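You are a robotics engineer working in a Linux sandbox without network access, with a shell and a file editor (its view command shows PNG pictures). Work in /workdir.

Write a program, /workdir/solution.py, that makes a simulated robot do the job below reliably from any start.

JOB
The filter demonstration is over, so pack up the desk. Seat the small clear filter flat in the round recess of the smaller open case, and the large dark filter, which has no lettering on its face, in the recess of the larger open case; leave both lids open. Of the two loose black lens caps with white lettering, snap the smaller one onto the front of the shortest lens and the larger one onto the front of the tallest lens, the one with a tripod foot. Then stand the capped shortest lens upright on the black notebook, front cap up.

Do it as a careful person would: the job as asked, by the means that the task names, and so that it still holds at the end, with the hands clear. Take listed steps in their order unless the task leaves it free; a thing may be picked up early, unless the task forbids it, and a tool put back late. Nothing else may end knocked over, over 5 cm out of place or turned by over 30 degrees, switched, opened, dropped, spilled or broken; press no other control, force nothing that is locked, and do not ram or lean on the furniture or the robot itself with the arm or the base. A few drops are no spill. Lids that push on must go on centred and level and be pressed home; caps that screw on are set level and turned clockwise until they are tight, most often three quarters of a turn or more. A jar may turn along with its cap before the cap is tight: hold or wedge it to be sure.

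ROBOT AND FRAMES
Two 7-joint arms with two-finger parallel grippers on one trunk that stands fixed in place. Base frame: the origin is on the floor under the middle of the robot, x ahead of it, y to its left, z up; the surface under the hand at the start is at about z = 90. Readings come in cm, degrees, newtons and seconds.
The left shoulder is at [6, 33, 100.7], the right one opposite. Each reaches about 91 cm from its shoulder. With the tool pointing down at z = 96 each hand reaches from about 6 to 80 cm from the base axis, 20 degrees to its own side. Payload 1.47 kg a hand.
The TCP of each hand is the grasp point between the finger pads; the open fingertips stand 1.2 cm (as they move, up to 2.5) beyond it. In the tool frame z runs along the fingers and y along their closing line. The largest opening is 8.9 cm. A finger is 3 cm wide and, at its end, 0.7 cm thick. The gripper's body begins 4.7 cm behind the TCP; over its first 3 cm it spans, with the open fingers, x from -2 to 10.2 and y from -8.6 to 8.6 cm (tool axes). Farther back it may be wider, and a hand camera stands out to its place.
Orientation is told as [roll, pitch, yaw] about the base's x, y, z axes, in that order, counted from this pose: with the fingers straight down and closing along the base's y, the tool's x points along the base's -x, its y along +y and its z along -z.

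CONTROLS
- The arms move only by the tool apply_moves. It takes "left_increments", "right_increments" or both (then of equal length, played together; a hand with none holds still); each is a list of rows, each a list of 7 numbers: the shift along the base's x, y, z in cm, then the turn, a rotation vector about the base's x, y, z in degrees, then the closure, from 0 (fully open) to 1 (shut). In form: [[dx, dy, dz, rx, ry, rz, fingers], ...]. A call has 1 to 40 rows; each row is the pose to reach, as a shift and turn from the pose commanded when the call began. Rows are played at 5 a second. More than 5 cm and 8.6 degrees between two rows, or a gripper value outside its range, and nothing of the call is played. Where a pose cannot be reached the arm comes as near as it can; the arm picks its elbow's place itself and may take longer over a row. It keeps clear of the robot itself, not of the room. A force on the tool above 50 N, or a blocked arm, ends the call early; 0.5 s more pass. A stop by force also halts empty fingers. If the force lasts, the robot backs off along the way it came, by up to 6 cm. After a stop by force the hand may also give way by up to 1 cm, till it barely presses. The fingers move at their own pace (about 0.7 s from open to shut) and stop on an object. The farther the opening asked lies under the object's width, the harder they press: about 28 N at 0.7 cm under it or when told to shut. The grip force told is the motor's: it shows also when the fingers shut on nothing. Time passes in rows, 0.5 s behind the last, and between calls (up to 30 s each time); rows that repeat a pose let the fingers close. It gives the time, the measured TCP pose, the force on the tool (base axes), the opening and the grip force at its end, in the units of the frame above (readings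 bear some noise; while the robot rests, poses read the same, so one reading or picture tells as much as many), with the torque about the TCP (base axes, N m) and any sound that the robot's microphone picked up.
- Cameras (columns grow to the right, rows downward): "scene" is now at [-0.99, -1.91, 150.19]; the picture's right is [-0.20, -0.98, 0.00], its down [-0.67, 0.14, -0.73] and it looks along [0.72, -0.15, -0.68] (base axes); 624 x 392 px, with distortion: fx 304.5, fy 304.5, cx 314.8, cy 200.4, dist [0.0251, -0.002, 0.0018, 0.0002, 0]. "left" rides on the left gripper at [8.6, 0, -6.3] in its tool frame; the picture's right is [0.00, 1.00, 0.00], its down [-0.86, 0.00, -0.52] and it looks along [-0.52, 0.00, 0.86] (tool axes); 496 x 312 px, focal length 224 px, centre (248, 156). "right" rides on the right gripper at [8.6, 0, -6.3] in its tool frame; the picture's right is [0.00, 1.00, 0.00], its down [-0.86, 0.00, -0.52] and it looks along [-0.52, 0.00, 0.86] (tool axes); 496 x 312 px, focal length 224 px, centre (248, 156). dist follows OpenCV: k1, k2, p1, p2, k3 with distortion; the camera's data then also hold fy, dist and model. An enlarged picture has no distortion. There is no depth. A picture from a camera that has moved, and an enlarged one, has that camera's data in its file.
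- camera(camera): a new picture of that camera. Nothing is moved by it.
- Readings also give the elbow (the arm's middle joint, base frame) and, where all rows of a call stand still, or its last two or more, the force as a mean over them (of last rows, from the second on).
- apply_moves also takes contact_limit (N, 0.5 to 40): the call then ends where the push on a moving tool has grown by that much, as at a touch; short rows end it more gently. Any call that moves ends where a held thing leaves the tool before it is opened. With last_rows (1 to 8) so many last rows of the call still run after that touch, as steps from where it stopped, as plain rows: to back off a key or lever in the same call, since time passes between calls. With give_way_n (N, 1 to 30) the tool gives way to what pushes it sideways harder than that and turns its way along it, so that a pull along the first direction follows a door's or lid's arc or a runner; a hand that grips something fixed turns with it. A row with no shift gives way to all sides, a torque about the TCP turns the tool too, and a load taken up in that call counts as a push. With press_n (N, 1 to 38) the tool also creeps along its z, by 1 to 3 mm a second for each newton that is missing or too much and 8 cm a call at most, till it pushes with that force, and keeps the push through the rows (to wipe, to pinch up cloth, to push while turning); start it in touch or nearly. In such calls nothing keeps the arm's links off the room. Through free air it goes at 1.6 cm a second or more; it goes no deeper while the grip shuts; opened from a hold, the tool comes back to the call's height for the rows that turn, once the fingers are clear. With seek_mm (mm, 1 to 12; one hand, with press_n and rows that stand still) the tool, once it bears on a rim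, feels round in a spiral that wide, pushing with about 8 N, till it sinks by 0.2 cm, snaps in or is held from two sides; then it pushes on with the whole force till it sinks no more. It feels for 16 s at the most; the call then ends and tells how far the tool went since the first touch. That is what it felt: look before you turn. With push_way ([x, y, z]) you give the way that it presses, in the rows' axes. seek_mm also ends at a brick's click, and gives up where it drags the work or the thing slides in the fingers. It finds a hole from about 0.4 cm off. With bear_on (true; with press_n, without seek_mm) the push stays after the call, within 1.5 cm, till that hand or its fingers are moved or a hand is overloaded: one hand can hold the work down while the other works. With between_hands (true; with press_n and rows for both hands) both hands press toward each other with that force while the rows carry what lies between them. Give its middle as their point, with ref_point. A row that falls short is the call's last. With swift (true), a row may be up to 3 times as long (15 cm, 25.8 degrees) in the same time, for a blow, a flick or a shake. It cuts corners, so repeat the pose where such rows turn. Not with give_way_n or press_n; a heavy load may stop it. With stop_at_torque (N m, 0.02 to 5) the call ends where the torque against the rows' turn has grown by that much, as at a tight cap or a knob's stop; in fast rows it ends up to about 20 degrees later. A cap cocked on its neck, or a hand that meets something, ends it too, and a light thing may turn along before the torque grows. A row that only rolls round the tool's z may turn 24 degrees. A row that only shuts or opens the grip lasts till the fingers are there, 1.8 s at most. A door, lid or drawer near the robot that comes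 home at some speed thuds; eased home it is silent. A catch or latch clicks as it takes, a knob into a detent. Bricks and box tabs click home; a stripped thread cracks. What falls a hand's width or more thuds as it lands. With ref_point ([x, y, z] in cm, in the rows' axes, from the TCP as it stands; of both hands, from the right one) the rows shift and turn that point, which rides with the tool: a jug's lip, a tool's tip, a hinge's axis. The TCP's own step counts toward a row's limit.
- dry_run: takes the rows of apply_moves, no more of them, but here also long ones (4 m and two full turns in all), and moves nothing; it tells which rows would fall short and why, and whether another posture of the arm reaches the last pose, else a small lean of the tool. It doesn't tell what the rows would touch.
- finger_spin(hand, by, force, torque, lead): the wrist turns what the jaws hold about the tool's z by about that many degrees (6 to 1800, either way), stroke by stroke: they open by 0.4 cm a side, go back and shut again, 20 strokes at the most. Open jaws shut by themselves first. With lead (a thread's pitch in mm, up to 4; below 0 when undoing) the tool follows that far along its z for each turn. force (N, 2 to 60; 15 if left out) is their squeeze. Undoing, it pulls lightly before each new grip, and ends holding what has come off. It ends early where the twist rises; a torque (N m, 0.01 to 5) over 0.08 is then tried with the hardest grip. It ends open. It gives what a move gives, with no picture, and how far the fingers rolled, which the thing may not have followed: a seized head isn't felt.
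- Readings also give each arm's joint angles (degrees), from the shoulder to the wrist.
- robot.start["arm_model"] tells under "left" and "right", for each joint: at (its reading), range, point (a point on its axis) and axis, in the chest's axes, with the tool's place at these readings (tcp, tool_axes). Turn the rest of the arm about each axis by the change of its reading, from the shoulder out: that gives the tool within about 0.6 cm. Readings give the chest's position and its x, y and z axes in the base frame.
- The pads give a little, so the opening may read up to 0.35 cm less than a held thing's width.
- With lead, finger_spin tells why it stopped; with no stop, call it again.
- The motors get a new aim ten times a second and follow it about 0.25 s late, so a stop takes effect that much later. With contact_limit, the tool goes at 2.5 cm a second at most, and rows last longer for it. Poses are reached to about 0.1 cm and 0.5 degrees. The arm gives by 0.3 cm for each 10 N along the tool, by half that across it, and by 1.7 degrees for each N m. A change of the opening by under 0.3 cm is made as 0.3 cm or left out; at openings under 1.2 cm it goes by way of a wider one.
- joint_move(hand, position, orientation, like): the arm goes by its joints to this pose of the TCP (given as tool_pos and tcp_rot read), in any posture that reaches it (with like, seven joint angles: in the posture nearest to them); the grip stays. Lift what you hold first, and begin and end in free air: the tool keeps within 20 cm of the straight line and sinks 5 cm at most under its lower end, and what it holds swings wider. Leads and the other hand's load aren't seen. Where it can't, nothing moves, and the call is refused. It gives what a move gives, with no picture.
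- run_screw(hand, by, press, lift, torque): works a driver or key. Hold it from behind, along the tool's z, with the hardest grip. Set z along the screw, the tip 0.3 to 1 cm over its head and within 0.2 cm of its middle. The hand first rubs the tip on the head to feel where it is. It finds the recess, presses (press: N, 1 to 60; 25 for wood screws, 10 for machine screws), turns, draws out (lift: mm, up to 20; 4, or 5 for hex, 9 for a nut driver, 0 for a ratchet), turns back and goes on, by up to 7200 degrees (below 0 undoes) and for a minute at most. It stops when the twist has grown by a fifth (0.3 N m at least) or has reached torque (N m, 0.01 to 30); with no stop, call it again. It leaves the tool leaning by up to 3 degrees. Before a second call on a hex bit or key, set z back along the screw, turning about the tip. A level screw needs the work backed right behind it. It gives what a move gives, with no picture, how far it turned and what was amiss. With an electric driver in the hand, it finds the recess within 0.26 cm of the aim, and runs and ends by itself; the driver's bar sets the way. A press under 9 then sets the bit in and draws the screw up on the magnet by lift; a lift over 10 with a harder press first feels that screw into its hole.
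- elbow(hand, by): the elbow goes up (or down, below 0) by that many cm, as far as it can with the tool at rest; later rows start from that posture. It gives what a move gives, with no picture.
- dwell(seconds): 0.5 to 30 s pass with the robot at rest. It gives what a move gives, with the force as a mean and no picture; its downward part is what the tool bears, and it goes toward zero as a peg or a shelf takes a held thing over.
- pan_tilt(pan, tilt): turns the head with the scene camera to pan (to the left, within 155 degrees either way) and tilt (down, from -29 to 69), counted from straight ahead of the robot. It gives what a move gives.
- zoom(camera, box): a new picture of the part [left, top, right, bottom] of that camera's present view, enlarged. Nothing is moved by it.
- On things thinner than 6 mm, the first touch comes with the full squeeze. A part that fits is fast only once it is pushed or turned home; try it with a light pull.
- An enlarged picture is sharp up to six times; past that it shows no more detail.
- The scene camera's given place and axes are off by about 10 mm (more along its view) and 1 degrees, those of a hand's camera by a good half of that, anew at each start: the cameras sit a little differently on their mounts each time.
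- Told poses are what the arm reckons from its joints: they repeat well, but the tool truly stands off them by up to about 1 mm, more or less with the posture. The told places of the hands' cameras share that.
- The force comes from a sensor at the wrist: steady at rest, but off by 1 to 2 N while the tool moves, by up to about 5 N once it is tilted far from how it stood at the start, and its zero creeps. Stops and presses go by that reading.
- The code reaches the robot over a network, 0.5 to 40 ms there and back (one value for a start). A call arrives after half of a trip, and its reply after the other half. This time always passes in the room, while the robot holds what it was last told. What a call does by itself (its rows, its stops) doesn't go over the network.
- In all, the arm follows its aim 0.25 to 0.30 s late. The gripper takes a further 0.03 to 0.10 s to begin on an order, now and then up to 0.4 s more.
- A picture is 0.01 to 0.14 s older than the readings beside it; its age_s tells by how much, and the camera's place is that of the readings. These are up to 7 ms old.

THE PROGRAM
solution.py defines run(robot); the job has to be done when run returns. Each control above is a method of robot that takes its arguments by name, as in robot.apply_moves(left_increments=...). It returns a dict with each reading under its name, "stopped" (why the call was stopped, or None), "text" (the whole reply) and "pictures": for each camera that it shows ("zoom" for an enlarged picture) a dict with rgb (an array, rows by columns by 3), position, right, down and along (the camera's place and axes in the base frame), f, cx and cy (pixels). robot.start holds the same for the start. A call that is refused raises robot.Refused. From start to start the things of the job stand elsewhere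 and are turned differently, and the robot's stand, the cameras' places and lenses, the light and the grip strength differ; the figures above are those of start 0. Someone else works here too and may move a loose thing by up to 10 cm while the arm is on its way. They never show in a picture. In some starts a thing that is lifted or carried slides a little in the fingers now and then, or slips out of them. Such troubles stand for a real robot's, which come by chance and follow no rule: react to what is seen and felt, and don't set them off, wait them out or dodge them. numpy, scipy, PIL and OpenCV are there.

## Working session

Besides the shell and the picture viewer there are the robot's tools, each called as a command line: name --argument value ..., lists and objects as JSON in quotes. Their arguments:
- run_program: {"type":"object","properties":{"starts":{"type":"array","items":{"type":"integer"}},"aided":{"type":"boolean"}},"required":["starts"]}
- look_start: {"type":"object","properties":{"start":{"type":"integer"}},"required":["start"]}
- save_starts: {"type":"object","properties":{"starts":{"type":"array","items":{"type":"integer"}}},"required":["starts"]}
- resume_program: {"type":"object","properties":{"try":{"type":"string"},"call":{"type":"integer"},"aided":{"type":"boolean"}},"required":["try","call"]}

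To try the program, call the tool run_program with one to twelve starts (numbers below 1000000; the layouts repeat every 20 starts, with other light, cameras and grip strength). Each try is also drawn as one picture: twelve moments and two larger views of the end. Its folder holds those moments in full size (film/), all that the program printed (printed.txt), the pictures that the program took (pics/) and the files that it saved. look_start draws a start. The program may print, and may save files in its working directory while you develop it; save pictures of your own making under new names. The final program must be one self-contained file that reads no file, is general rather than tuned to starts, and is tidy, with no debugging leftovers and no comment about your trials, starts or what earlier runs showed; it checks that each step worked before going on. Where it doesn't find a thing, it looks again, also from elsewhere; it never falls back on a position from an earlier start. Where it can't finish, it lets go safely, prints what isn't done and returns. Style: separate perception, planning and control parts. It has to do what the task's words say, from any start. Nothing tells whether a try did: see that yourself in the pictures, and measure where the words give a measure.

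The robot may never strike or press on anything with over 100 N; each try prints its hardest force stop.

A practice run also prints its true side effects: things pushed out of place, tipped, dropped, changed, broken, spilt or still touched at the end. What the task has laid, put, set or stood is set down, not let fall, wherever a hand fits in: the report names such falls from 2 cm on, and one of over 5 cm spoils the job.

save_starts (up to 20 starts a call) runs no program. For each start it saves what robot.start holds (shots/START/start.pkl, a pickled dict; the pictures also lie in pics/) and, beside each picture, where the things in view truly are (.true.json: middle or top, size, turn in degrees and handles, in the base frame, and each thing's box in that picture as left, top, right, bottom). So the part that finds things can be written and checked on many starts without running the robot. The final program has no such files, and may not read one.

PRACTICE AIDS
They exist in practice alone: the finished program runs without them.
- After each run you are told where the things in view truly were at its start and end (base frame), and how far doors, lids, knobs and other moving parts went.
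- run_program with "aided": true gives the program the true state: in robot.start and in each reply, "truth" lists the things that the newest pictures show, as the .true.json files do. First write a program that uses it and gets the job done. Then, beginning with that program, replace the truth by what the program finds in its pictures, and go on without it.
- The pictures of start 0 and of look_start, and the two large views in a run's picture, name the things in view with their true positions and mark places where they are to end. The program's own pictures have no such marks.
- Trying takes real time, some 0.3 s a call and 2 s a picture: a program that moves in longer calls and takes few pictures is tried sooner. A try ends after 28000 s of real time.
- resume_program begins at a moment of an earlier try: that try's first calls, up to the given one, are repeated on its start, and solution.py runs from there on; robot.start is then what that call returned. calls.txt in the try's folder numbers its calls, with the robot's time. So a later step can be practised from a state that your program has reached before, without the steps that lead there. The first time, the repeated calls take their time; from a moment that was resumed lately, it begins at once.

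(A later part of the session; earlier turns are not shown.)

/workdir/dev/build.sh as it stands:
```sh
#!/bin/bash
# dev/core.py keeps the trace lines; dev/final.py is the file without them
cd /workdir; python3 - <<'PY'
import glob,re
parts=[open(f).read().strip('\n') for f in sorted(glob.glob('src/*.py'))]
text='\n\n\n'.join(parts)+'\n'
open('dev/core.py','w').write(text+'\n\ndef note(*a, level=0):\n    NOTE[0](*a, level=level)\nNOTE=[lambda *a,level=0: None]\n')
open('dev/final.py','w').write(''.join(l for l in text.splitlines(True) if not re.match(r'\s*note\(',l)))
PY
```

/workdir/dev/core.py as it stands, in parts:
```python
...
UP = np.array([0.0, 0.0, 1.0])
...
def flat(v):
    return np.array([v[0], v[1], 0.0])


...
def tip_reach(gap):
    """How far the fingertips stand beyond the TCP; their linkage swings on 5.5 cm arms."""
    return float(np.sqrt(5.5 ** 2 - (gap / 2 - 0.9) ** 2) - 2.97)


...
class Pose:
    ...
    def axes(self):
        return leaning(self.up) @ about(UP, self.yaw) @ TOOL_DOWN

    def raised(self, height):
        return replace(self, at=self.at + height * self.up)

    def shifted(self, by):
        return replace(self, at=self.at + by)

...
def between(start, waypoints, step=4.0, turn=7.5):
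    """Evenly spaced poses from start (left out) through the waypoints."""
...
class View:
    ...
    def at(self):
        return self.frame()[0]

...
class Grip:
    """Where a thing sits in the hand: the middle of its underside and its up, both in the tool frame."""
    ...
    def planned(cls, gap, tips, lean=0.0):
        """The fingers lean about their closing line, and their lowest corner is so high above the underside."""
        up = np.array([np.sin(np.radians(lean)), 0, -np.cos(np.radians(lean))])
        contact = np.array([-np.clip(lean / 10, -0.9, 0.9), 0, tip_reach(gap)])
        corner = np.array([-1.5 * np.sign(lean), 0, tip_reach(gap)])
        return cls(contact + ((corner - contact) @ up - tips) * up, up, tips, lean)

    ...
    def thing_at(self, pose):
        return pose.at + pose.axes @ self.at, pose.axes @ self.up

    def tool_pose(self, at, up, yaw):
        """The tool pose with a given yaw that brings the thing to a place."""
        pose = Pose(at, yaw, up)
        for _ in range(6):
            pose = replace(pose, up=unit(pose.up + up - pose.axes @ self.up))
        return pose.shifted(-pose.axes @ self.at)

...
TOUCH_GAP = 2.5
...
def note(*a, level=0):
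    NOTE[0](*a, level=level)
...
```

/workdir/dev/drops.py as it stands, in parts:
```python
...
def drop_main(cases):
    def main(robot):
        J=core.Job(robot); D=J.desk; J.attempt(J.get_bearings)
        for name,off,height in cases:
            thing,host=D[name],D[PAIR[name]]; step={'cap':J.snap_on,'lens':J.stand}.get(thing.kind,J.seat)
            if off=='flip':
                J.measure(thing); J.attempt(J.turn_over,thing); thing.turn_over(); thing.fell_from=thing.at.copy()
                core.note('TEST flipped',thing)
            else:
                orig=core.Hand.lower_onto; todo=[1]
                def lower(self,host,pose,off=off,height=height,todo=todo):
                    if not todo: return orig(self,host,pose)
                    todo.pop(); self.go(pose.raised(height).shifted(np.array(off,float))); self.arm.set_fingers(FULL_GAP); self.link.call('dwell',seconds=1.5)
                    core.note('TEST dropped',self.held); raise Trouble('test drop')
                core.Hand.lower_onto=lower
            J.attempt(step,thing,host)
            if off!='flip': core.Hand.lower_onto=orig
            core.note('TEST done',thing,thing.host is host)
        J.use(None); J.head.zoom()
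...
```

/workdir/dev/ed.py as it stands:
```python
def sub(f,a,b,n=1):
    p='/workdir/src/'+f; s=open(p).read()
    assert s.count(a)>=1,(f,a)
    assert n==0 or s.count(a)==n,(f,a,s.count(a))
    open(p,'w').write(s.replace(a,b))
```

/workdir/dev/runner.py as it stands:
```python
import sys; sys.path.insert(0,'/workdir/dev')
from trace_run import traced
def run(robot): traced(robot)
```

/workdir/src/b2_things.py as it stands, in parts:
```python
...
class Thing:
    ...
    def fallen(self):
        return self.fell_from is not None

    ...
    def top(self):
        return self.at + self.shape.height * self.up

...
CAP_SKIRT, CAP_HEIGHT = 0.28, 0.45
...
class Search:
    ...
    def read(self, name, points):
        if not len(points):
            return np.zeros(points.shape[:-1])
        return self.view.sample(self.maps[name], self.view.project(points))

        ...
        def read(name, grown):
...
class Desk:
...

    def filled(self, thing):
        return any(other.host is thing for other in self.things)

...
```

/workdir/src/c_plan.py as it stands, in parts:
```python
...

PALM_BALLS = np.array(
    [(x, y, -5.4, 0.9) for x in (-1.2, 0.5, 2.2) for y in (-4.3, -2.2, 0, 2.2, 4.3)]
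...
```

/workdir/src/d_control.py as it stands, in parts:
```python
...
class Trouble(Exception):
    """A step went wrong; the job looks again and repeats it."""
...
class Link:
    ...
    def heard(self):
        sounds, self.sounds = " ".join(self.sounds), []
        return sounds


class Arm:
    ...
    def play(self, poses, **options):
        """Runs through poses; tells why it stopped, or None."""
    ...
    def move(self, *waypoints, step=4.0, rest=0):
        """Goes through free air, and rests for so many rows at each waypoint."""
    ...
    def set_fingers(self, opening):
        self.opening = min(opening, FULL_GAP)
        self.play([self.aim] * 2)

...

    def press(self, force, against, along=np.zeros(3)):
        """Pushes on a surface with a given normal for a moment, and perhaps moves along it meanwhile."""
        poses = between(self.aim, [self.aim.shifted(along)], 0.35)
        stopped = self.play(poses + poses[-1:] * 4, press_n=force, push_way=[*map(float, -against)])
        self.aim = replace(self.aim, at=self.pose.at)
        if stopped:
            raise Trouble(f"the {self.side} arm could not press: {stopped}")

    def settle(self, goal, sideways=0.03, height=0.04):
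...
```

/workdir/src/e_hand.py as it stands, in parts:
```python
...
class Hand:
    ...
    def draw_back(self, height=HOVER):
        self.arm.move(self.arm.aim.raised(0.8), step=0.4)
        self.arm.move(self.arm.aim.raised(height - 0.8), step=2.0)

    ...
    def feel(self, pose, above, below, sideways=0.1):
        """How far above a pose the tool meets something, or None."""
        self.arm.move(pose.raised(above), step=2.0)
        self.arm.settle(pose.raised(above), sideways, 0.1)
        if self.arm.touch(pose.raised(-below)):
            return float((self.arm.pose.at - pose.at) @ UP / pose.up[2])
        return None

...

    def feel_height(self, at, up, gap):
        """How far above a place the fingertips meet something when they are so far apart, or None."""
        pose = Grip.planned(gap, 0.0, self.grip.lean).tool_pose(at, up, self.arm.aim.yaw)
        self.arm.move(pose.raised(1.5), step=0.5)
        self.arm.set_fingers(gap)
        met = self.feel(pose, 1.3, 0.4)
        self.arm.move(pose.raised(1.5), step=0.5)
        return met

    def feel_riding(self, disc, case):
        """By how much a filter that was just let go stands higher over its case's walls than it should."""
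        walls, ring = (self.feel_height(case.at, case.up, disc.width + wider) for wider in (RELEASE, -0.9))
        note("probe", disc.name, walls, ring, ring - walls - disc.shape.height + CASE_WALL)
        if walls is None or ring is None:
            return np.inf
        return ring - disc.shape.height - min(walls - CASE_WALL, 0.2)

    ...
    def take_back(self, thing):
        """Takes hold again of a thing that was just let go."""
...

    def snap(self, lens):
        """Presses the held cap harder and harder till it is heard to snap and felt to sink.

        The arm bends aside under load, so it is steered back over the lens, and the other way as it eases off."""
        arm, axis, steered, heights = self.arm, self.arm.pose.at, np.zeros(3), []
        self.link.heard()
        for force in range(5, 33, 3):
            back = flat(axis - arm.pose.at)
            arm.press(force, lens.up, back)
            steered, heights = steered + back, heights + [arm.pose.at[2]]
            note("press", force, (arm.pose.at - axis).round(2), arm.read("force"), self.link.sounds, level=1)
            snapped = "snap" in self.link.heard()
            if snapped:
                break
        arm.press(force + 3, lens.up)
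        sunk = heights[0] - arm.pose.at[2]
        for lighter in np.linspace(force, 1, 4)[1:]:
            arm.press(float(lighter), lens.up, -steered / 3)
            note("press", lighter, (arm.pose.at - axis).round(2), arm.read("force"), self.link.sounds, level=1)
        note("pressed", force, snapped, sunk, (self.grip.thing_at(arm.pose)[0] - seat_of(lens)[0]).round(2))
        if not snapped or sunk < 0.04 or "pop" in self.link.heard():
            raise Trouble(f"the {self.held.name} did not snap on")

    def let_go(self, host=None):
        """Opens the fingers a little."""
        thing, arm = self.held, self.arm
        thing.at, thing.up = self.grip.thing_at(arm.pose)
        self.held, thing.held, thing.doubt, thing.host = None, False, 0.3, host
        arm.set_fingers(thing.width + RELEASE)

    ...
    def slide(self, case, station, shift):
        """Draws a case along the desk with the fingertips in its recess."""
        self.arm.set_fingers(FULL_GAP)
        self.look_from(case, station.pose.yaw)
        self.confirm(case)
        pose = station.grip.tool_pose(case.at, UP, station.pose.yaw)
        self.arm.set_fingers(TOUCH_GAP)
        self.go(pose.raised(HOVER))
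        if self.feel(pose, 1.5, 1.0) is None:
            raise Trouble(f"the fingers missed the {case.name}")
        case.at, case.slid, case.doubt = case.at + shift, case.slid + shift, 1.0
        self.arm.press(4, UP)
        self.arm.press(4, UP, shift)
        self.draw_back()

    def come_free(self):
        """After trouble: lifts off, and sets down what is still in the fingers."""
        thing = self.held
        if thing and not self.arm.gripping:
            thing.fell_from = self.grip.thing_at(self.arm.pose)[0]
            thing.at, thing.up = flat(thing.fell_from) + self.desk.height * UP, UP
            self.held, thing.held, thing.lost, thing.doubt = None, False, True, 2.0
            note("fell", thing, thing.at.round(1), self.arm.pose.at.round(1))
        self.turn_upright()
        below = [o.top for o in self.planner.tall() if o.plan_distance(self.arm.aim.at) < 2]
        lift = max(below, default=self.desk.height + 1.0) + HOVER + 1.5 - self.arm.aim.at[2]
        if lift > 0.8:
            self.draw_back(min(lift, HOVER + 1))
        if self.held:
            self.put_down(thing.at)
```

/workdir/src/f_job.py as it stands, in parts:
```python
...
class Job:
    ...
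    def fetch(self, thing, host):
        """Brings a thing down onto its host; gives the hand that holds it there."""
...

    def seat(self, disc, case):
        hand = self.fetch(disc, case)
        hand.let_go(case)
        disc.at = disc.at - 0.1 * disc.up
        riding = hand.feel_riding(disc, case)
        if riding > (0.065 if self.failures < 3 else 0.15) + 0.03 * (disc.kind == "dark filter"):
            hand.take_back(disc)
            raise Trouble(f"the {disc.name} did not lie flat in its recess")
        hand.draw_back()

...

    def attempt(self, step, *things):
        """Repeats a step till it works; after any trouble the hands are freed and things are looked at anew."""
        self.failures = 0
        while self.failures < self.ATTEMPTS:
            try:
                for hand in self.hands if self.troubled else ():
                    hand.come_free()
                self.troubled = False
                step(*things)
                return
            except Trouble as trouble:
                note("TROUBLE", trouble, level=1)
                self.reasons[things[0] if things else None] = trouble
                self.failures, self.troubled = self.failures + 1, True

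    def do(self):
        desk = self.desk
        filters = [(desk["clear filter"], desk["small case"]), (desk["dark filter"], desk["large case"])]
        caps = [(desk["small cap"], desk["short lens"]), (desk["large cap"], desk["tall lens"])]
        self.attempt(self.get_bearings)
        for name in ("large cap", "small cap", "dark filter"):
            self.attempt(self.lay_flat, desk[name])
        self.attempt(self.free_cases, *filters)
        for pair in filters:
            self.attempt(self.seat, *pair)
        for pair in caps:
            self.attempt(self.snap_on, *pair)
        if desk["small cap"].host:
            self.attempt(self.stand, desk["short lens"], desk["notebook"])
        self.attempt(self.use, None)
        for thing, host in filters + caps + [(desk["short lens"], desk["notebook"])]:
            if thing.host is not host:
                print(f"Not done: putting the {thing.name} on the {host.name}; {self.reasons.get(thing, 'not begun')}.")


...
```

```bash
cd /workdir; ls runs/037*96; grep -n -i "snap\|pop\|thud\|click" runs/037*96/calls.txt | cut -c1-250 | head -20; sed -n '/#154 press 23/,$p' runs/037*96/trace.txt | grep -v " go \| seen \|settled" | cut -c1-220 | head -50; cat dev/aid.py
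```

```text
calls.txt
film
film.png
log.pkl
pics
printed.txt
solution.py
trace.txt
1691s #154 press 23 [ 0.08  0.04 -0.28] [ 2.6 -0.6 20.9] ['snap']
1694s #154 press 15.67 [ 0.08  0.06 -0.45] [ 1.6 -1.  16. ] []
1696s #154 press 8.33 [ 0.06  0.05 -0.43] [ 1.4 -0.3  7.8] []
1697s #154 press 1.00 [ 0.02  0.03 -0.41] [ 0.3 -0.7  1.1] []
1697s #154 pressed 23 True 0.41 [0.   0.02 0.  ]
1717s #156 recognise tall lens [51.99 19.98 90.08] 1.00 0.70
1723s #157 recognise tall lens [52.02 19.99 90.09] 0.92 0.69
1723s #157 measured tall lens [52.0 20.0 t0 z90.8 y-90.0] (0.04,0.14,90.07 t0.5 s0.92 v0.70) (-0.01,-0.02,90.03 t0.0 s0.93 v0.70)
1723s #157 yaw tall lens [52.0 20.0 t0 z90.8 y-90.0] 270.00
1732s #159 recognise large cap [37.93 20.08 89.9 ] 1.00 1.00
1739s #160 recognise large cap [37.95 19.97 90.03] 1.00 1.00
1739s #160 measured large cap [38.0 20.0 t0 z90.0 y-90.0] (-0.03,0.01,90.13 t2.6 s1.00 v1.00) (-0.04,0.01,90.00 t0.0 s1.00 v1.00)
1739s #160 yaw large cap [38.0 20.0 t0 z90.0 y-90.0] 0.00
1739s #160 plan large cap left (merit 4.23 yaw 128 lean 0)
1747s #161 confirmed large cap [38.0 20.0 t0 z90.0 y-90.0] (-0.02,0.01,89.99 t0.0 s1.00 v1.00)
1755s #161 desk touch -0.01
1758s #161 gripped large cap left 7.88 27.5
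1760s #161    true-grip [ 0.07 -0.03 -0.07] tilt 0
1763s #162 confirmed tall lens [52.0 20.0 t0 z90.8 y-90.0] (0.03,-0.03,90.03 t0.0 s0.98 v0.36)
1765s #162    true-grip [-0.   -0.01 -0.07] tilt 0
1790s #162 touches large cap [[-0.0, -0.01, 0.12], [-0.12, 0.13, 0.13], [-0.22, -0.14, 0.23], [0.23, -0.19, 0.26], [0.15, 0.26, 0.25]] -> [-0.06  0.06  0.12]
1798s #162 press 5 [ 0.03  0.04 -0.11] [-0.2  0.6  5.4] []
1800s #162 press 8 [-0.01  0.03 -0.12] [0.1 0.5 8. ] []
1801s #162 press 11 [ 0.02  0.   -0.13] [-0.3  0.9 10.9] []
1803s #162 press 14 [-0.01 -0.01 -0.14] [ 0.   0.8 13.4] []
1804s #162 press 17 [ 0.01  0.01 -0.24] [-0.9  1.3 16.6] ['snap']
1808s #162 press 11.67 [ 0.01  0.   -0.25] [ 0.2  0.8 11.8] []
1809s #162 press 6.33 [ 0.    0.   -0.25] [1.  0.4 6. ] []
1811s #162 press 1.00 [ 0.05  0.01 -0.24] [0.2 0.4 2.1] []
1811s #162 pressed 17 True 0.14 [ 0.01  0.02 -0.02]
1825s #163 yaw notebook [52.0 -38.0 t0 z90.0 y-90.0] -0.35
1833s #165 recognise short lens [ 47.94 -20.13  90.02] 0.83 1.00
1838s #166 recognise short lens [ 48.02 -20.32  89.95] 0.94 1.00
1838s #166 measured short lens [48.1 -20.3 t0 z90.8 y-94.0] (-0.41,0.18,90.16 t4.4 s0.89 v1.00) (-0.03,0.08,90.00 t0.0 s0.73 v1.00)
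1838s #166 yaw short lens [48.1 -20.3 t0 z90.8 y-94.0] 0.00
1838s #166 plan short lens right (merit 4.04 yaw 197 lean 0)
1843s #167 confirmed short lens [48.1 -20.3 t0 z90.8 y-94.0] (-0.14,0.02,90.00 t0.0 s0.73 v1.00)
1855s #167 gripped short lens right 7.40 23.6
1857s #167    true-grip [ 0.12  0.06 -0.04] tilt 0
1860s #168 notebook there 0.87
1860s #168    true-grip [ 0.15  0.07 -0.09] tilt 0
1877s #168 lens top 0.33
1879s #168 TROUBLE the short lens does not stand capped on the notebook
1892s #171 yaw notebook [52.0 -38.0 t0 z90.0 y-90.0] -0.90
1900s #173 recognise short lens [ 81.25 -57.55  90.02] 0.12 1.00
1900s #173 lost short lens [52.4 -38.0 t0 z92.1 y-98.0]
1918s #177 recognise short lens [ 78.66 -57.59  89.95] 0.18 1.00
1918s #177 lost short lens [52.4 -38.0 t0 z92.1 y-98.0]
1936s #181 recognise short lens [ 78.6  -57.46  89.96] 0.21 1.00
1936s #181 lost short lens [52.4 -38.0 t0 z92.1 y-98.0]
from core import *
import pickle
class Rec:
    """wraps the robot: keeps the truth and every picture"""
    def __init__(s,robot):
        s.r=robot; s.start=robot.start; s.Refused=robot.Refused; s.T={}; s.log=[]; s.last={}; s.tag=''; s.take(robot.start)
    def take(s,r):
        for t in r.get('truth') or []: s.T[t['name']]={**s.T.get(t['name'],{}),**t}
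        s.last.update({k:v for k,v in r.items() if k not in('pictures','truth','text')})
    def __getattr__(s,n):
        def f(**kw):
            r=getattr(s.r,n)(**kw); s.take(r)
            for c,p in r['pictures'].items():
                s.log.append(dict(tag=s.tag,cam=kw.get('camera',c),box=kw.get('box'),pic=p,read=dict(s.last),T=dict(s.T)))
            return r
        return f
    def save(s,n='log.pkl'): pickle.dump(s.log,open(n,'wb'))
    def c(s,n): t=s.T[n]; return np.array(t.get('centre',t.get('top')),float)
NAMES=dict(uv='58mm UV filter',pol='77mm polarizing filter',c58='58mm UV filter case',c77='77mm polarizing filter case',prime='standard prime lens',tele='telephoto zoom lens',cap58='standard prime front cap',cap77='telephoto zoom front cap',book='notebook')
def true_obstacles(rec):
    t=rec.c(NAMES['tele']); yaw=rec.T[NAMES['tele']]['yaw']
    return [Obstacle(t,113,4.4),Obstacle(t+5.8*heading(yaw),104.5,0.3,(2,2),yaw),Obstacle(rec.c(NAMES['prime']),97,3.8)]
def zoom_at(link,cam,pose,c,w):
    ax=pose.axes; pos=pose.at+ax@[8.6,0,-6.3]; r=ax@[0,1,0]; d=ax@[-.856,0,-.517]; a=ax@[-.517,0,.856]
    v=c-pos; z=v@a; u,vv=248+224.3*(v@r)/z,156+224.3*(v@d)/z; w=w*224.3/z; hh=w*312/496
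    box=[max(0,int(u-w)),max(0,int(vv-hh)),min(496,int(u+w)),min(312,int(vv+hh))]
    return link.call('zoom',camera=cam,box=box)['pictures']['zoom']
def park(arm):
    k=arm.kinematics; s=1 if arm.side=='left' else -1
    at=k.shoulder+heading(s*85)*30; at[2]=126
    p=Pose(at,k.plain_yaw(at))
    if arm.aim.at[2]<122:
        at=arm.aim.at; d=flat(at-k.shoulder)
        arm.move(arm.aim.at_height(max(at[2],104)), Pose(flat(k.shoulder)+unit(d)*min(norm(d),48)+UP*123,arm.aim.yaw))
    arm.swing(p,k.elbow_up(p))
def ready(arm,goal):
    k=arm.kinematics; d=flat(goal.at-k.shoulder); at=flat(k.shoulder)+unit(d)*np.clip(norm(d),25,46)+UP*123
    p=Pose(at,goal.yaw); arm.swing(p,k.elbow_up(p))
```

```bash
cd /workdir; sed -n '/#146 press 1.00/,/#154 press 5/p' runs/037*96/trace.txt | grep -v " go \| seen \|settled\|recognise" | cut -c1-260 | head -40; sed -n '/#145 /,/#146 press 5/p' runs/037*96/trace.txt | grep -v " go \| seen \|settled\|recognise" | cut -c1-300 | tail -12; tail -1 runs/037*96/trace.txt
```

```text
1565s #146 press 1.00 [ 0.02  0.05 -0.35] [ 0.2 -0.6  1. ] []
1565s #146 pressed 32 False 0.37 [0.04 0.04 0.04]
1565s #146 TROUBLE the small cap did not snap on
1580s #146 put down small cap [35.5 -32.4 t0 z90.0 y-79.0] [ 35.5 -32.3  90. ] -0.08
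1607s #149 measured short lens [48.0 -20.4 t0 z90.8 y-93.0] (0.02,0.06,90.05 t0.6 s0.78 v1.00) (0.05,0.09,90.00 t0.0 s0.77 v1.00)
1607s #149 yaw short lens [48.0 -20.4 t0 z90.8 y-93.0] 0.00
1631s #152 measured small cap [35.5 -32.4 t0 z90.0 y-79.0] (-0.02,0.08,90.09 t3.2 s1.00 v1.00) (-0.03,0.08,90.00 t0.0 s1.00 v1.00)
1631s #152 yaw small cap [35.5 -32.4 t0 z90.0 y-79.0] 0.00
1631s #152 plan small cap right (merit 4.36 yaw 181 lean 0)
1636s #153 confirmed small cap [35.5 -32.4 t0 z90.0 y-79.0] (-0.07,0.07,89.99 t0.0 s1.00 v1.00)
1644s #153 desk touch 0.09
1646s #153 gripped small cap right 6.01 22.8
1648s #153    true-grip [0.07 0.08 0.07] tilt 0
1651s #154 confirmed short lens [48.0 -20.4 t0 z90.8 y-93.0] (-0.09,0.11,90.00 t0.0 s0.88 v0.68)
1652s #154    true-grip [0.16 0.11 0.11] tilt 0
1672s #154 touches small cap [[0.01, 0.01, 0.3], [-0.22, 0.0, 0.4], [-0.02, -0.22, 0.41], [0.26, 0.01, 0.41], [0.0, 0.29, 0.42]] -> [0.01 0.01 0.3 ]
1682s #154 press 5 [ 0.06  0.   -0.05] [-1.  -0.9  4.9] []
1498s #145 confirmed small cap [37.6 -22.4 t0 z90.0 y-70.0] (-0.04,0.05,89.99 t0.0 s1.00 v1.00)
1507s #145 desk touch 0.09
1513s #145 gripped small cap right 6.01 22.8
1515s #145    true-grip [-0.03 -0.02  0.05] tilt 1
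1518s #146 confirmed short lens [47.7 -20.3 t0 z90.8 y-93.0] (0.07,0.07,90.00 t0.0 s0.82 v0.69)
1520s #146    true-grip [-0.02 -0.05  0.07] tilt 1
1542s #146 touches small cap [[0.02, -0.01, 0.26], [0.22, -0.1, 0.37], [0.04, 0.22, 0.38], [-0.24, 0.08, 0.39], [-0.04, -0.25, 0.41]] -> [ 0.02 -0.01  0.26]
1545s #146 press 5 [ 0.02  0.01 -0.04] [-0.3 -0.9  4.4] []
END clear filter: [0.  0.  0.3] t0/0 z[90.3, 91.0] | dark filter: [0.  0.  0.1] t0/0 z[90.3, 90.8] | small cap: [0.  0.1 3. ] t0/0 z[97.5, 98.3] | large cap: [ 0.   0.  10.8] t0/0 z[112.0, 112.7] | short lens: [0.4 0.  4.3] t0/0 z[92.1, 97.6]
```

```bash
cd /workdir/dev; cat > /tmp/e1.py <<'EOF'
from ed import sub
s=open('/workdir/src/e_hand.py').read()
a=s.index('    def snap(self, lens):'); b=s.index('    def let_go(self, host=None):')
s=s[:a]+'''    def snap(self, cap, lens):
        """Presses on a cap that lies on a lens, harder and harder; tells whether it was heard to snap and felt to sink.

        The arm bends aside under load, so it is steered back over the lens, and the other way as it eases off."""
        if self.touch_down(flat(cap.at) + (lens.top[2] + CAP_HEIGHT) * UP, UP, TOUCH_GAP) is None:
            raise Trouble(f"the {cap.name} is not on the {lens.name}")
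        arm, axis, steered, sounds = self.arm, self.arm.pose.at, np.zeros(3), ""
        self.link.heard()
        for force in range(5, 30, 3):
            back = flat(axis - arm.pose.at)
            stopped = arm.press(force, back)
            steered, sounds = steered + back, sounds + self.link.heard()
            note("press", force, (arm.pose.at - axis).round(2), arm.read("force"), sounds, stopped, level=1)
            if stopped or "snap" in sounds:
                break
        if not stopped:
            arm.press(force + 3)
        for lighter in np.linspace(force, 1, 4)[1:]:
            arm.press(float(lighter), -steered / 3)
        sunk = axis[2] - arm.pose.at[2]
        arm.move(arm.aim.raised(1.5), step=0.5)
        sounds += self.link.heard()
        note("pressed", cap, force, sounds, stopped, sunk, lens)
        return sounds.rfind("snap") > sounds.rfind("pop") and sunk > 0.03

'''+s[b:]
open('/workdir/src/e_hand.py','w').write(s)
sub('e_hand.py','''    def feel_height(self, at, up, gap):
        """How far above a place the fingertips meet something when they are so far apart, or None."""
        pose = Grip.planned(gap, 0.0, self.grip.lean).tool_pose(at, up, self.arm.aim.yaw)
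        self.arm.move(pose.raised(1.5), step=0.5)
        self.arm.set_fingers(gap)
        met = self.feel(pose, 1.3, 0.4)
        self.arm.move(pose.raised(1.5), step=0.5)
        return met
''','''    def touch_down(self, at, up, gap):
        """How far above a place the fingertips meet something when they are so far apart, or None."""
        pose = Grip.planned(gap, 0.0, self.grip.lean).tool_pose(at, up, self.arm.aim.yaw)
        self.arm.move(pose.raised(1.5), step=0.5)
        self.arm.set_fingers(gap)
        return self.feel(pose, 1.3, 0.4)

    def feel_height(self, at, up, gap):
        met = self.touch_down(at, up, gap)
        self.arm.move(self.arm.aim.raised(1.5), step=0.5)
        return met
''')
sub('e_hand.py','''        self.arm.press(4, UP)
        self.arm.press(4, UP, shift)
        self.draw_back()
''','''        stopped = self.arm.press(4) or self.arm.press(4, shift)
        self.draw_back()
        if stopped:
            raise Trouble(f"the {case.name} would not slide: {stopped}")
''')
sub('e_hand.py','''            thing.fell_from = self.grip.thing_at(self.arm.pose)[0]
            thing.at, thing.up = flat(thing.fell_from) + self.desk.height * UP, UP
            self.held, thing.held, thing.lost, thing.doubt = None, False, True, 2.0
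''','''            self.desk.lose(thing, self.grip.thing_at(self.arm.pose)[0])
            self.held = None
''')
sub('d_control.py','''    def press(self, force, against, along=np.zeros(3)):
        """Pushes on a surface with a given normal for a moment, and perhaps moves along it meanwhile."""
        poses = between(self.aim, [self.aim.shifted(along)], 0.35)
        stopped = self.play(poses + poses[-1:] * 4, press_n=force, push_way=[*map(float, -against)])
        self.aim = replace(self.aim, at=self.pose.at)
        if stopped:
            raise Trouble(f"the {self.side} arm could not press: {stopped}")
''','''    def press(self, force, along=np.zeros(3)):
        """Pushes down for a moment, and perhaps moves sideways meanwhile; tells why it stopped, or None."""
        poses = between(self.aim, [self.aim.shifted(along)], 0.35)
        stopped = self.play(poses + poses[-1:] * 4, press_n=force, push_way=[0.0, 0.0, -1.0])
        self.aim = replace(self.aim, at=self.pose.at)
        return stopped
''')
sub('b2_things.py','''    def filled(self, thing):
''','''    def lose(self, thing, place):
        """Notes that a thing has fallen from a place, or may have."""
        thing.fell_from, thing.at, thing.up = place, flat(place) + self.height * UP, UP
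        thing.held, thing.host, thing.lost, thing.doubt = False, None, True, 2.0

    def filled(self, thing):
''')
s=open('/workdir/src/f_job.py').read()
a=s.index('    def seat(self, disc, case):'); b=s.index('    def attempt(self, step')
s=s[:a]+'''    def put(self, thing, host):
        """Sets a thing on its host and finishes it there; where that fails, it counts as fallen."""
        if thing.host is host:
            return
        hand = self.fetch(thing, host)
        hand.let_go(host)
        try:
            {"case": self.check_seat, "lens": self.snap_on, "book": self.check_stand}[host.kind](hand, thing, host)
        except Trouble:
            if not thing.held:
                self.desk.lose(thing, thing.at)
            raise
        hand.draw_back()

    def check_seat(self, hand, disc, case):
        disc.at = disc.at - 0.1 * disc.up
        if hand.feel_riding(disc, case) > (0.065 if self.failures < 3 else 0.15) + 0.03 * (disc.kind == "dark filter"):
            hand.take_back(disc)
            raise Trouble(f"the {disc.name} did not lie flat in its recess")

    def snap_on(self, hand, cap, lens):
        if not hand.snap(cap, lens):
            hand.take_back(cap)
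            raise Trouble(f"the {cap.name} did not snap on")

    def check_stand(self, hand, lens, book):
        hand.draw_back()
        met = hand.feel_height(flat(lens.at) + (book.top[2] + lens.shape.height + CAP_HEIGHT) * UP, UP, TOUCH_GAP)
        note("lens top", met)
        if met is None or abs(met) > 0.3:
            raise Trouble(f"the {lens.name} does not stand capped on the {book.name}")

'''+s[b:]
open('/workdir/src/f_job.py','w').write(s)
sub('f_job.py','''        for pair in filters:
            self.attempt(self.seat, *pair)
        for pair in caps:
            self.attempt(self.snap_on, *pair)
        if desk["small cap"].host:
            self.attempt(self.stand, desk["short lens"], desk["notebook"])
''','''        for pair in filters + caps:
            self.attempt(self.put, *pair)
        if desk["small cap"].host:
            self.attempt(self.put, desk["short lens"], desk["notebook"])
''')
EOF
PYTHONPATH=. python3 /tmp/e1.py && sed -i "s/step={'cap':J.snap_on,'lens':J.stand}.get(thing.kind,J.seat)/step=J.put/" drops.py && bash build.sh && python3 -c "import final" && cp runner.py ../solution.py
```

```text
(no output)
```

```bash
cd /workdir/dev; cat > /tmp/e2.py <<'EOF'
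from ed import sub
sub('e_hand.py','''        self.arm.set_fingers(gap)
        return self.feel(pose, 1.3, 0.4)
''','''        self.arm.set_fingers(gap)
        met = self.feel(pose, 1.3, 0.4)
        note("touch down", met, float(((fingertips(self.arm.pose, self.arm.gap) - at) @ up).min()), self.arm.gap - gap, level=1)
        return None if met is None else float(((fingertips(self.arm.pose, self.arm.gap) - at) @ up).min())
''')
sub('c_plan.py','''PALM_BALLS = np.array(''','''def fingertips(pose, gap):
    """The corners of the fingertips."""
    return pose.at + np.array(list(product((-1.5, 1.5), (-gap / 2, gap / 2), [tip_reach(gap)]))) @ pose.axes.T


PALM_BALLS = np.array(''')
EOF
PYTHONPATH=. python3 /tmp/e2.py && bash build.sh && python3 -c "import final"
```

```text
(no output)
```

run_program --starts '[96,80,81,82,83,84]' --aided true

```text
start 96: the program ran to its end; ended at 1740 s after 1065 calls; force stops 0; side effects: none; picture: runs/039_start96/film.png
truly, at the start (base frame, cm): 58mm UV filter middle [36.8, -8.5, 90.3], turned 44.0 degrees; 58mm UV filter case top [62.5, 2.9, 90.7], turned -16.0 degrees; 77mm polarizing filter middle [39.2, -8.0, 90.9], turned -89.0 degrees; 77mm polarizing filter case top [54.0, -8.1, 90.9], turned 90.0 degrees; standard prime lens middle [48.0, -21.0, 93.6], turned -90.0 degrees; telephoto zoom lens middle [52.0, 20.0, 101.5], turned -90.0 degrees; standard prime rear cap middle [48.0, -21.0, 90.7], turned -90.0 degrees; notebook middle [52.0, -38.0, 90.6], turned -90.0 degrees; telephoto lens focus ring middle [52.0, 20.0, 107.3], turned to 0.0 degrees (shut 0.0, open 110.0); telephoto lens zoom ring middle [52.0, 20.0, 102.5], turned to 0.0 degrees (shut 0.0, open 80.0); tripod collar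 middle [52.0, 18.6, 97.2], turned to 0.0 degrees (shut 0.0, open 90.0); telephoto zoom front cap middle [38.0, 20.0, 90.4], turned -90.0 degrees; standard lens focus ring middle [48.0, -21.0, 94.9], turned to 0.0 degrees (shut 0.0, open 110.0); standard prime front cap middle [37.0, -24.0, 90.4], turned -90.0 degrees; 77mm polarizer ring middle [39.2, -8.0, 91.3], turned to 0.0 degrees (shut 0.0, open 360.0); telephoto zoom rear cap middle [52.0, 20.0, 90.7], turned -90.0 degrees
truly, at the end (base frame, cm): 58mm UV filter middle [63.8, 6.8, 90.7], turned 85.0 degrees; 58mm UV filter case top [63.6, 6.9, 90.3], turned -14.0 degrees; 77mm polarizing filter middle [56.5, -11.5, 90.5], turned -66.0 degrees; 77mm polarizing filter case top [56.5, -11.6, 90.3], turned 94.0 degrees; standard prime lens middle [52.2, -38.1, 94.9], turned -93.0 degrees; telephoto zoom lens middle [52.0, 20.0, 101.5], turned -90.0 degrees; standard prime rear cap middle [52.2, -38.1, 92.0], turned -93.0 degrees; notebook middle [52.0, -38.0, 90.6], turned -90.0 degrees
truly, parts that move: telephoto lens focus ring turns from 0 (shut) to 110 (open) degrees: 0 at the start, 0 to 0 on the way, 0 at the end; telephoto lens zoom ring turns from 0 (shut) to 80 (open) degrees: 0 at the start, 0 to 0 on the way, 0 at the end; tripod collar turns from 0 (shut) to 90 (open) degrees: 0 at the start, 0 to 0 on the way, 0 at the end; standard lens focus ring turns from 0 (shut) to 110 (open) degrees: 0 at the start, 0 to 0 on the way, 0 at the end; 77mm polarizer ring turns from 0 (shut) to 360 (open) degrees: 0 at the start, -9.1 to 0.1 on the way, -9 at the end; 58mm UV filter case lid turns from 0 (shut) to 175 (open) degrees: 175 at the start, 175 to 175 on the way, 175 at the end; 77mm polarizing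 filter case lid turns from 0 (shut) to 175 (open) degrees: 175 at the start, 175 to 175 on the way, 175 at the end; 58mm neutral density filter case lid turns from 0 (shut) to 175 (open) degrees: -0 at the start, -0 to -0 on the way, -0 at the end
cpu 47 pics 184

start 80: the program ran to its end; ended at 1729 s after 1126 calls; force stops 0; side effects: none; picture: runs/039_start80/film.png
truly, at the start (base frame, cm): 58mm UV filter middle [42.4, -4.5, 90.3], turned -67.0 degrees; 58mm UV filter case top [59.4, 1.5, 90.3], turned 147.0 degrees; 77mm polarizing filter middle [34.0, -13.0, 90.2], turned -90.0 degrees; 77mm polarizing filter case top [49.0, -13.0, 90.3], turned 90.0 degrees; standard prime lens middle [43.0, -26.0, 93.6], turned -90.0 degrees; telephoto zoom lens middle [47.0, 15.0, 101.5], turned -90.0 degrees; standard prime rear cap middle [43.0, -26.0, 90.7], turned -90.0 degrees; notebook middle [47.0, -43.0, 90.6], turned -90.0 degrees; telephoto lens focus ring middle [47.0, 15.0, 107.3], turned to 0.0 degrees (shut 0.0, open 110.0); telephoto lens zoom ring middle [47.0, 15.0, 102.5], turned to 0.0 degrees (shut 0.0, open 80.0); tripod collar middle [47.0, 13.6, 97.2], turned to 0.0 degrees (shut 0.0, open 90.0); standard lens focus ring middle [43.0, -26.0, 94.9], turned to 0.0 degrees (shut 0.0, open 110.0); 77mm polarizer ring middle [34.0, -13.0, 90.6], turned to -0.0 degrees (shut 0.0, open 360.0); standard prime front cap middle [32.0, -29.0, 90.4], turned -90.0 degrees; telephoto zoom rear cap middle [47.0, 15.0, 90.7], turned -90.0 degrees; 58mm UV filter case middle [59.4, 1.5, 90.4], turned 147.0 degrees
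truly, at the end (base frame, cm): 58mm UV filter middle [59.4, 1.5, 90.7], turned -1.0 degrees; 58mm UV filter case top [59.5, 1.5, 90.3], turned 148.0 degrees; 77mm polarizing filter middle [48.9, -13.1, 90.5], turned -91.0 degrees; 77mm polarizing filter case top [48.9, -13.1, 90.3], turned 90.0 degrees; standard prime lens middle [47.2, -43.3, 94.9], turned -94.0 degrees; telephoto zoom lens middle [47.1, 15.0, 101.5], turned -90.0 degrees; standard prime rear cap middle [47.2, -43.3, 92.0], turned -94.0 degrees; notebook middle [47.0, -43.0, 90.6], turned -90.0 degrees
truly, parts that move: telephoto lens focus ring turns from 0 (shut) to 110 (open) degrees: 0 at the start, 0 to 0 on the way, 0 at the end; telephoto lens zoom ring turns from 0 (shut) to 80 (open) degrees: 0 at the start, 0 to 0 on the way, 0 at the end; tripod collar turns from 0 (shut) to 90 (open) degrees: 0 at the start, 0 to 0 on the way, 0 at the end; standard lens focus ring turns from 0 (shut) to 110 (open) degrees: 0 at the start, 0 to 0.1 on the way, 0.1 at the end; 77mm polarizer ring turns from 0 (shut) to 360 (open) degrees: -0 at the start, -1.1 to -0 on the way, -1.1 at the end; 77mm polarizing filter case lid turns from 0 (shut) to 175 (open) degrees: 175 at the start, 175 to 175 on the way, 175 at the end; 58mm UV filter case lid turns from 0 (shut) to 175 (open) degrees: 175 at the start, 175 to 175 on the way, 175 at the end; 58mm neutral density filter case lid turns from 0 (shut) to 175 (open) degrees: -0 at the start, -0 to -0 on the way, -0 at the end
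Not done: putting the short lens on the notebook; the short lens does not stand capped on the notebook.
cpu 26 pics 160

start 81: the program ran to its end; ended at 816 s after 515 calls; force stops 0; side effects: none; picture: runs/039_start81/film.png
truly, at the start (base frame, cm): 58mm UV filter middle [40.9, 9.9, 90.3], turned 38.0 degrees; 58mm UV filter case top [57.7, 16.7, 90.3], turned 83.0 degrees; 77mm polarizing filter middle [44.0, 2.0, 90.2], turned -90.0 degrees; 77mm polarizing filter case top [59.0, 2.0, 90.3], turned 90.0 degrees; standard prime lens middle [53.0, -11.0, 93.6], turned -90.0 degrees; telephoto zoom lens middle [57.0, 30.0, 101.5], turned -90.0 degrees; standard prime rear cap middle [53.0, -11.0, 90.7], turned -90.0 degrees; notebook middle [57.0, -28.0, 90.6], turned -90.0 degrees; standard prime front cap middle [42.0, -14.0, 90.4], turned -90.0 degrees; standard lens focus ring middle [53.0, -11.0, 94.9], turned to 0.0 degrees (shut 0.0, open 110.0); 77mm polarizer ring middle [44.0, 2.0, 90.6], turned to -0.0 degrees (shut 0.0, open 360.0); telephoto lens focus ring middle [57.0, 30.0, 107.3], turned to 0.0 degrees (shut 0.0, open 110.0); telephoto lens zoom ring middle [57.0, 30.0, 102.5], turned to 0.0 degrees (shut 0.0, open 80.0); 77mm polarizing filter case middle [59.0, 2.0, 90.4], turned 90.0 degrees; telephoto zoom front cap middle [43.0, 30.0, 90.4], turned -90.0 degrees
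truly, at the end (base frame, cm): 58mm UV filter middle [56.6, 13.9, 90.7], turned 31.0 degrees; 58mm UV filter case top [56.6, 13.9, 90.3], turned 83.0 degrees; 77mm polarizing filter middle [59.0, 1.9, 90.5], turned -60.0 degrees; 77mm polarizing filter case top [59.1, 2.0, 90.3], turned 90.0 degrees; standard prime lens middle [57.4, -28.0, 94.9], turned -90.0 degrees; telephoto zoom lens middle [57.0, 30.0, 101.5], turned -90.0 degrees; standard prime rear cap middle [57.4, -28.0, 92.0], turned -90.0 degrees; notebook middle [57.0, -28.0, 90.6], turned -90.0 degrees
truly, parts that move: standard lens focus ring turns from 0 (shut) to 110 (open) degrees: 0 at the start, 0 to 0 on the way, 0 at the end; 77mm polarizer ring turns from 0 (shut) to 360 (open) degrees: -0 at the start, -1.7 to -0 on the way, -1.7 at the end; telephoto lens focus ring turns from 0 (shut) to 110 (open) degrees: 0 at the start, 0 to 0 on the way, 0 at the end; telephoto lens zoom ring turns from 0 (shut) to 80 (open) degrees: 0 at the start, 0 to 0 on the way, 0 at the end; tripod collar turns from 0 (shut) to 90 (open) degrees: 0 at the start, 0 to 0 on the way, 0 at the end; 58mm UV filter case lid turns from 0 (shut) to 175 (open) degrees: 175 at the start, 175 to 175 on the way, 175 at the end; 77mm polarizing filter case lid turns from 0 (shut) to 175 (open) degrees: 175 at the start, 175 to 175 on the way, 175 at the end; 58mm neutral density filter case lid turns from 0 (shut) to 175 (open) degrees: -0 at the start, -0 to -0 on the way, -0 at the end
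cpu 18 pics 79

start 82: the program ran to its end; ended at 881 s after 574 calls; force stops 0; side effects: none; picture: runs/039_start82/film.png
truly, at the start (base frame, cm): 58mm UV filter middle [42.3, 10.9, 90.3], turned -146.0 degrees; 58mm UV filter case top [66.3, 20.4, 90.3], turned -94.0 degrees; 77mm polarizing filter middle [39.0, 2.0, 90.2], turned -90.0 degrees; 77mm polarizing filter case top [54.0, 2.0, 90.3], turned 90.0 degrees; standard prime lens middle [48.0, -11.0, 93.6], turned -90.0 degrees; telephoto zoom lens middle [52.0, 30.0, 101.5], turned -90.0 degrees; standard prime rear cap middle [48.0, -11.0, 90.7], turned -90.0 degrees; notebook middle [51.1, -26.7, 90.6], turned -87.0 degrees; standard lens focus ring middle [48.0, -11.0, 94.9], turned to 0.0 degrees (shut 0.0, open 110.0); standard prime front cap middle [37.0, -14.0, 90.4], turned -90.0 degrees; 77mm polarizer ring middle [39.0, 2.0, 90.6], turned to -0.0 degrees (shut 0.0, open 360.0); telephoto lens focus ring middle [52.0, 30.0, 107.3], turned to 0.0 degrees (shut 0.0, open 110.0); telephoto lens zoom ring middle [52.0, 30.0, 102.5], turned to 0.0 degrees (shut 0.0, open 80.0); 77mm polarizing filter case middle [54.0, 2.0, 90.4], turned 90.0 degrees; tripod collar middle [52.0, 28.6, 97.2], turned to 0.0 degrees (shut 0.0, open 90.0)
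truly, at the end (base frame, cm): 58mm UV filter middle [66.2, 20.5, 90.7], turned -154.0 degrees; 58mm UV filter case top [66.3, 20.4, 90.3], turned -94.0 degrees; 77mm polarizing filter middle [54.0, 1.9, 90.5], turned -60.0 degrees; 77mm polarizing filter case top [54.0, 2.0, 90.3], turned 90.0 degrees; standard prime lens middle [51.4, -27.0, 94.9], turned -90.0 degrees; telephoto zoom lens middle [52.1, 30.0, 101.5], turned -90.0 degrees; standard prime rear cap middle [51.4, -27.0, 92.0], turned -90.0 degrees; notebook middle [51.1, -26.7, 90.6], turned -87.0 degrees
truly, parts that move: standard lens focus ring turns from 0 (shut) to 110 (open) degrees: 0 at the start, 0 to 0 on the way, 0 at the end; 77mm polarizer ring turns from 0 (shut) to 360 (open) degrees: -0 at the start, -0.1 to -0 on the way, -0.1 at the end; telephoto lens focus ring turns from 0 (shut) to 110 (open) degrees: 0 at the start, 0 to 0 on the way, 0 at the end; telephoto lens zoom ring turns from 0 (shut) to 80 (open) degrees: 0 at the start, 0 to 0 on the way, 0 at the end; tripod collar turns from 0 (shut) to 90 (open) degrees: 0 at the start, 0 to 0 on the way, 0 at the end; 58mm UV filter case lid turns from 0 (shut) to 175 (open) degrees: 175 at the start, 175 to 175 on the way, 175 at the end; 77mm polarizing filter case lid turns from 0 (shut) to 175 (open) degrees: 175 at the start, 175 to 175 on the way, 175 at the end; 58mm neutral density filter case lid turns from 0 (shut) to 175 (open) degrees: -0 at the start, -0 to -0 on the way, -0 at the end
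cpu 15 pics 83

start 83: the program ran to its end; ended at 918 s after 585 calls; force stops 0; side effects: none; picture: runs/039_start83/film.png
truly, at the start (base frame, cm): 58mm UV filter middle [37.3, 16.5, 90.3], turned -123.0 degrees; 58mm UV filter case top [59.4, 16.4, 90.3], turned -141.0 degrees; 77mm polarizing filter middle [44.0, 7.0, 90.2], turned -90.0 degrees; 77mm polarizing filter case top [59.0, 7.3, 90.9], turned 90.0 degrees; standard prime lens middle [53.0, -6.0, 93.6], turned -90.0 degrees; telephoto zoom lens middle [57.0, 35.0, 101.5], turned -90.0 degrees; standard prime rear cap middle [53.0, -6.0, 90.7], turned -90.0 degrees; notebook middle [57.0, -23.0, 90.6], turned -90.0 degrees; standard lens focus ring middle [53.0, -6.0, 94.9], turned to 0.0 degrees (shut 0.0, open 110.0); standard prime front cap middle [42.0, -9.0, 90.4], turned -90.0 degrees; telephoto lens focus ring middle [57.0, 35.0, 107.3], turned to 0.0 degrees (shut 0.0, open 110.0); 77mm polarizer ring middle [44.0, 7.0, 90.6], turned to -0.0 degrees (shut 0.0, open 360.0); telephoto lens zoom ring middle [57.0, 35.0, 102.5], turned to 0.0 degrees (shut 0.0, open 80.0); 77mm polarizing filter case middle [59.0, 7.3, 90.9], turned 90.0 degrees; tripod collar middle [57.0, 33.6, 97.2], turned to 0.0 degrees (shut 0.0, open 90.0); telephoto zoom front cap middle [43.0, 35.0, 90.4], turned -90.0 degrees
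truly, at the end (base frame, cm): 58mm UV filter middle [59.4, 16.4, 90.7], turned -121.0 degrees; 58mm UV filter case top [59.4, 16.4, 90.3], turned -141.0 degrees; 77mm polarizing filter middle [58.3, 5.3, 90.5], turned -44.0 degrees; 77mm polarizing filter case top [58.3, 5.3, 90.3], turned 90.0 degrees; standard prime lens middle [57.2, -23.0, 94.9], turned -89.0 degrees; telephoto zoom lens middle [57.1, 35.0, 101.5], turned -90.0 degrees; standard prime rear cap middle [57.2, -23.0, 92.0], turned -89.0 degrees; notebook middle [57.0, -23.0, 90.6], turned -90.0 degrees
truly, parts that move: standard lens focus ring turns from 0 (shut) to 110 (open) degrees: 0 at the start, 0 to 0 on the way, 0 at the end; telephoto lens focus ring turns from 0 (shut) to 110 (open) degrees: 0 at the start, 0 to 0 on the way, 0 at the end; 77mm polarizer ring turns from 0 (shut) to 360 (open) degrees: -0 at the start, -0.1 to -0 on the way, -0.1 at the end; telephoto lens zoom ring turns from 0 (shut) to 80 (open) degrees: 0 at the start, 0 to 0 on the way, 0 at the end; tripod collar turns from 0 (shut) to 90 (open) degrees: 0 at the start, 0 to 0 on the way, 0 at the end; 77mm polarizing filter case lid turns from 0 (shut) to 175 (open) degrees: 175 at the start, 175 to 175 on the way, 175 at the end; 58mm UV filter case lid turns from 0 (shut) to 175 (open) degrees: 175 at the start, 175 to 175 on the way, 175 at the end; 58mm neutral density filter case lid turns from 0 (shut) to 175 (open) degrees: -0 at the start, -0 to -0 on the way, -0 at the end
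cpu 23 pics 94

start 84: the program ran to its end; ended at 756 s after 489 calls; force stops 0; side effects: none; picture: runs/039_start84/film.png
truly, at the start (base frame, cm): 58mm UV filter middle [42.2, 4.5, 90.3], turned 61.0 degrees; 58mm UV filter case top [65.7, 1.0, 90.3], turned 129.0 degrees; 77mm polarizing filter middle [34.0, -8.0, 90.2], turned -90.0 degrees; 77mm polarizing filter case top [49.0, -8.0, 90.3], turned 90.0 degrees; standard prime lens middle [43.0, -21.0, 93.6], turned -90.0 degrees; telephoto zoom lens middle [47.0, 20.0, 101.5], turned -90.0 degrees; standard prime rear cap middle [43.0, -21.0, 90.7], turned -90.0 degrees; notebook middle [46.2, -38.9, 90.6], turned -5.0 degrees; telephoto lens focus ring middle [47.0, 20.0, 107.3], turned to 0.0 degrees (shut 0.0, open 110.0); telephoto lens zoom ring middle [47.0, 20.0, 102.5], turned to 0.0 degrees (shut 0.0, open 80.0); standard lens focus ring middle [43.0, -21.0, 94.9], turned to 0.0 degrees (shut 0.0, open 110.0); tripod collar middle [47.0, 18.6, 97.2], turned to 0.0 degrees (shut 0.0, open 90.0); standard prime front cap middle [32.0, -24.0, 90.4], turned -90.0 degrees; 77mm polarizer ring middle [34.0, -8.0, 90.6], turned to -0.0 degrees (shut 0.0, open 360.0); telephoto zoom front cap middle [33.0, 20.0, 90.4], turned -90.0 degrees; 77mm polarizing filter case middle [49.0, -8.0, 90.4], turned 90.0 degrees
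truly, at the end (base frame, cm): 58mm UV filter middle [65.7, 1.0, 90.7], turned 120.0 degrees; 58mm UV filter case top [65.7, 1.0, 90.3], turned 129.0 degrees; 77mm polarizing filter middle [49.1, -7.9, 90.5], turned -92.0 degrees; 77mm polarizing filter case top [49.0, -8.0, 90.3], turned 90.0 degrees; standard prime lens middle [46.6, -38.9, 94.9], turned -86.0 degrees; telephoto zoom lens middle [47.0, 20.0, 101.5], turned -90.0 degrees; standard prime rear cap middle [46.6, -38.9, 92.0], turned -86.0 degrees; notebook middle [46.2, -38.9, 90.6], turned -5.0 degrees
truly, parts that move: telephoto lens focus ring turns from 0 (shut) to 110 (open) degrees: 0 at the start, 0 to 0 on the way, 0 at the end; telephoto lens zoom ring turns from 0 (shut) to 80 (open) degrees: 0 at the start, 0 to 0 on the way, 0 at the end; standard lens focus ring turns from 0 (shut) to 110 (open) degrees: 0 at the start, 0 to 0 on the way, 0 at the end; tripod collar turns from 0 (shut) to 90 (open) degrees: 0 at the start, 0 to 0 on the way, 0 at the end; 77mm polarizer ring turns from 0 (shut) to 360 (open) degrees: -0 at the start, -0.2 to -0 on the way, 0 at the end; 77mm polarizing filter case lid turns from 0 (shut) to 175 (open) degrees: 175 at the start, 175 to 175 on the way, 175 at the end; 58mm UV filter case lid turns from 0 (shut) to 175 (open) degrees: 175 at the start, 175 to 175 on the way, 175 at the end; 58mm polarizing filter case lid turns from 0 (shut) to 175 (open) degrees: -0 at the start, -0 to -0 on the way, -0 at the end
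cpu 13 pics 72
```

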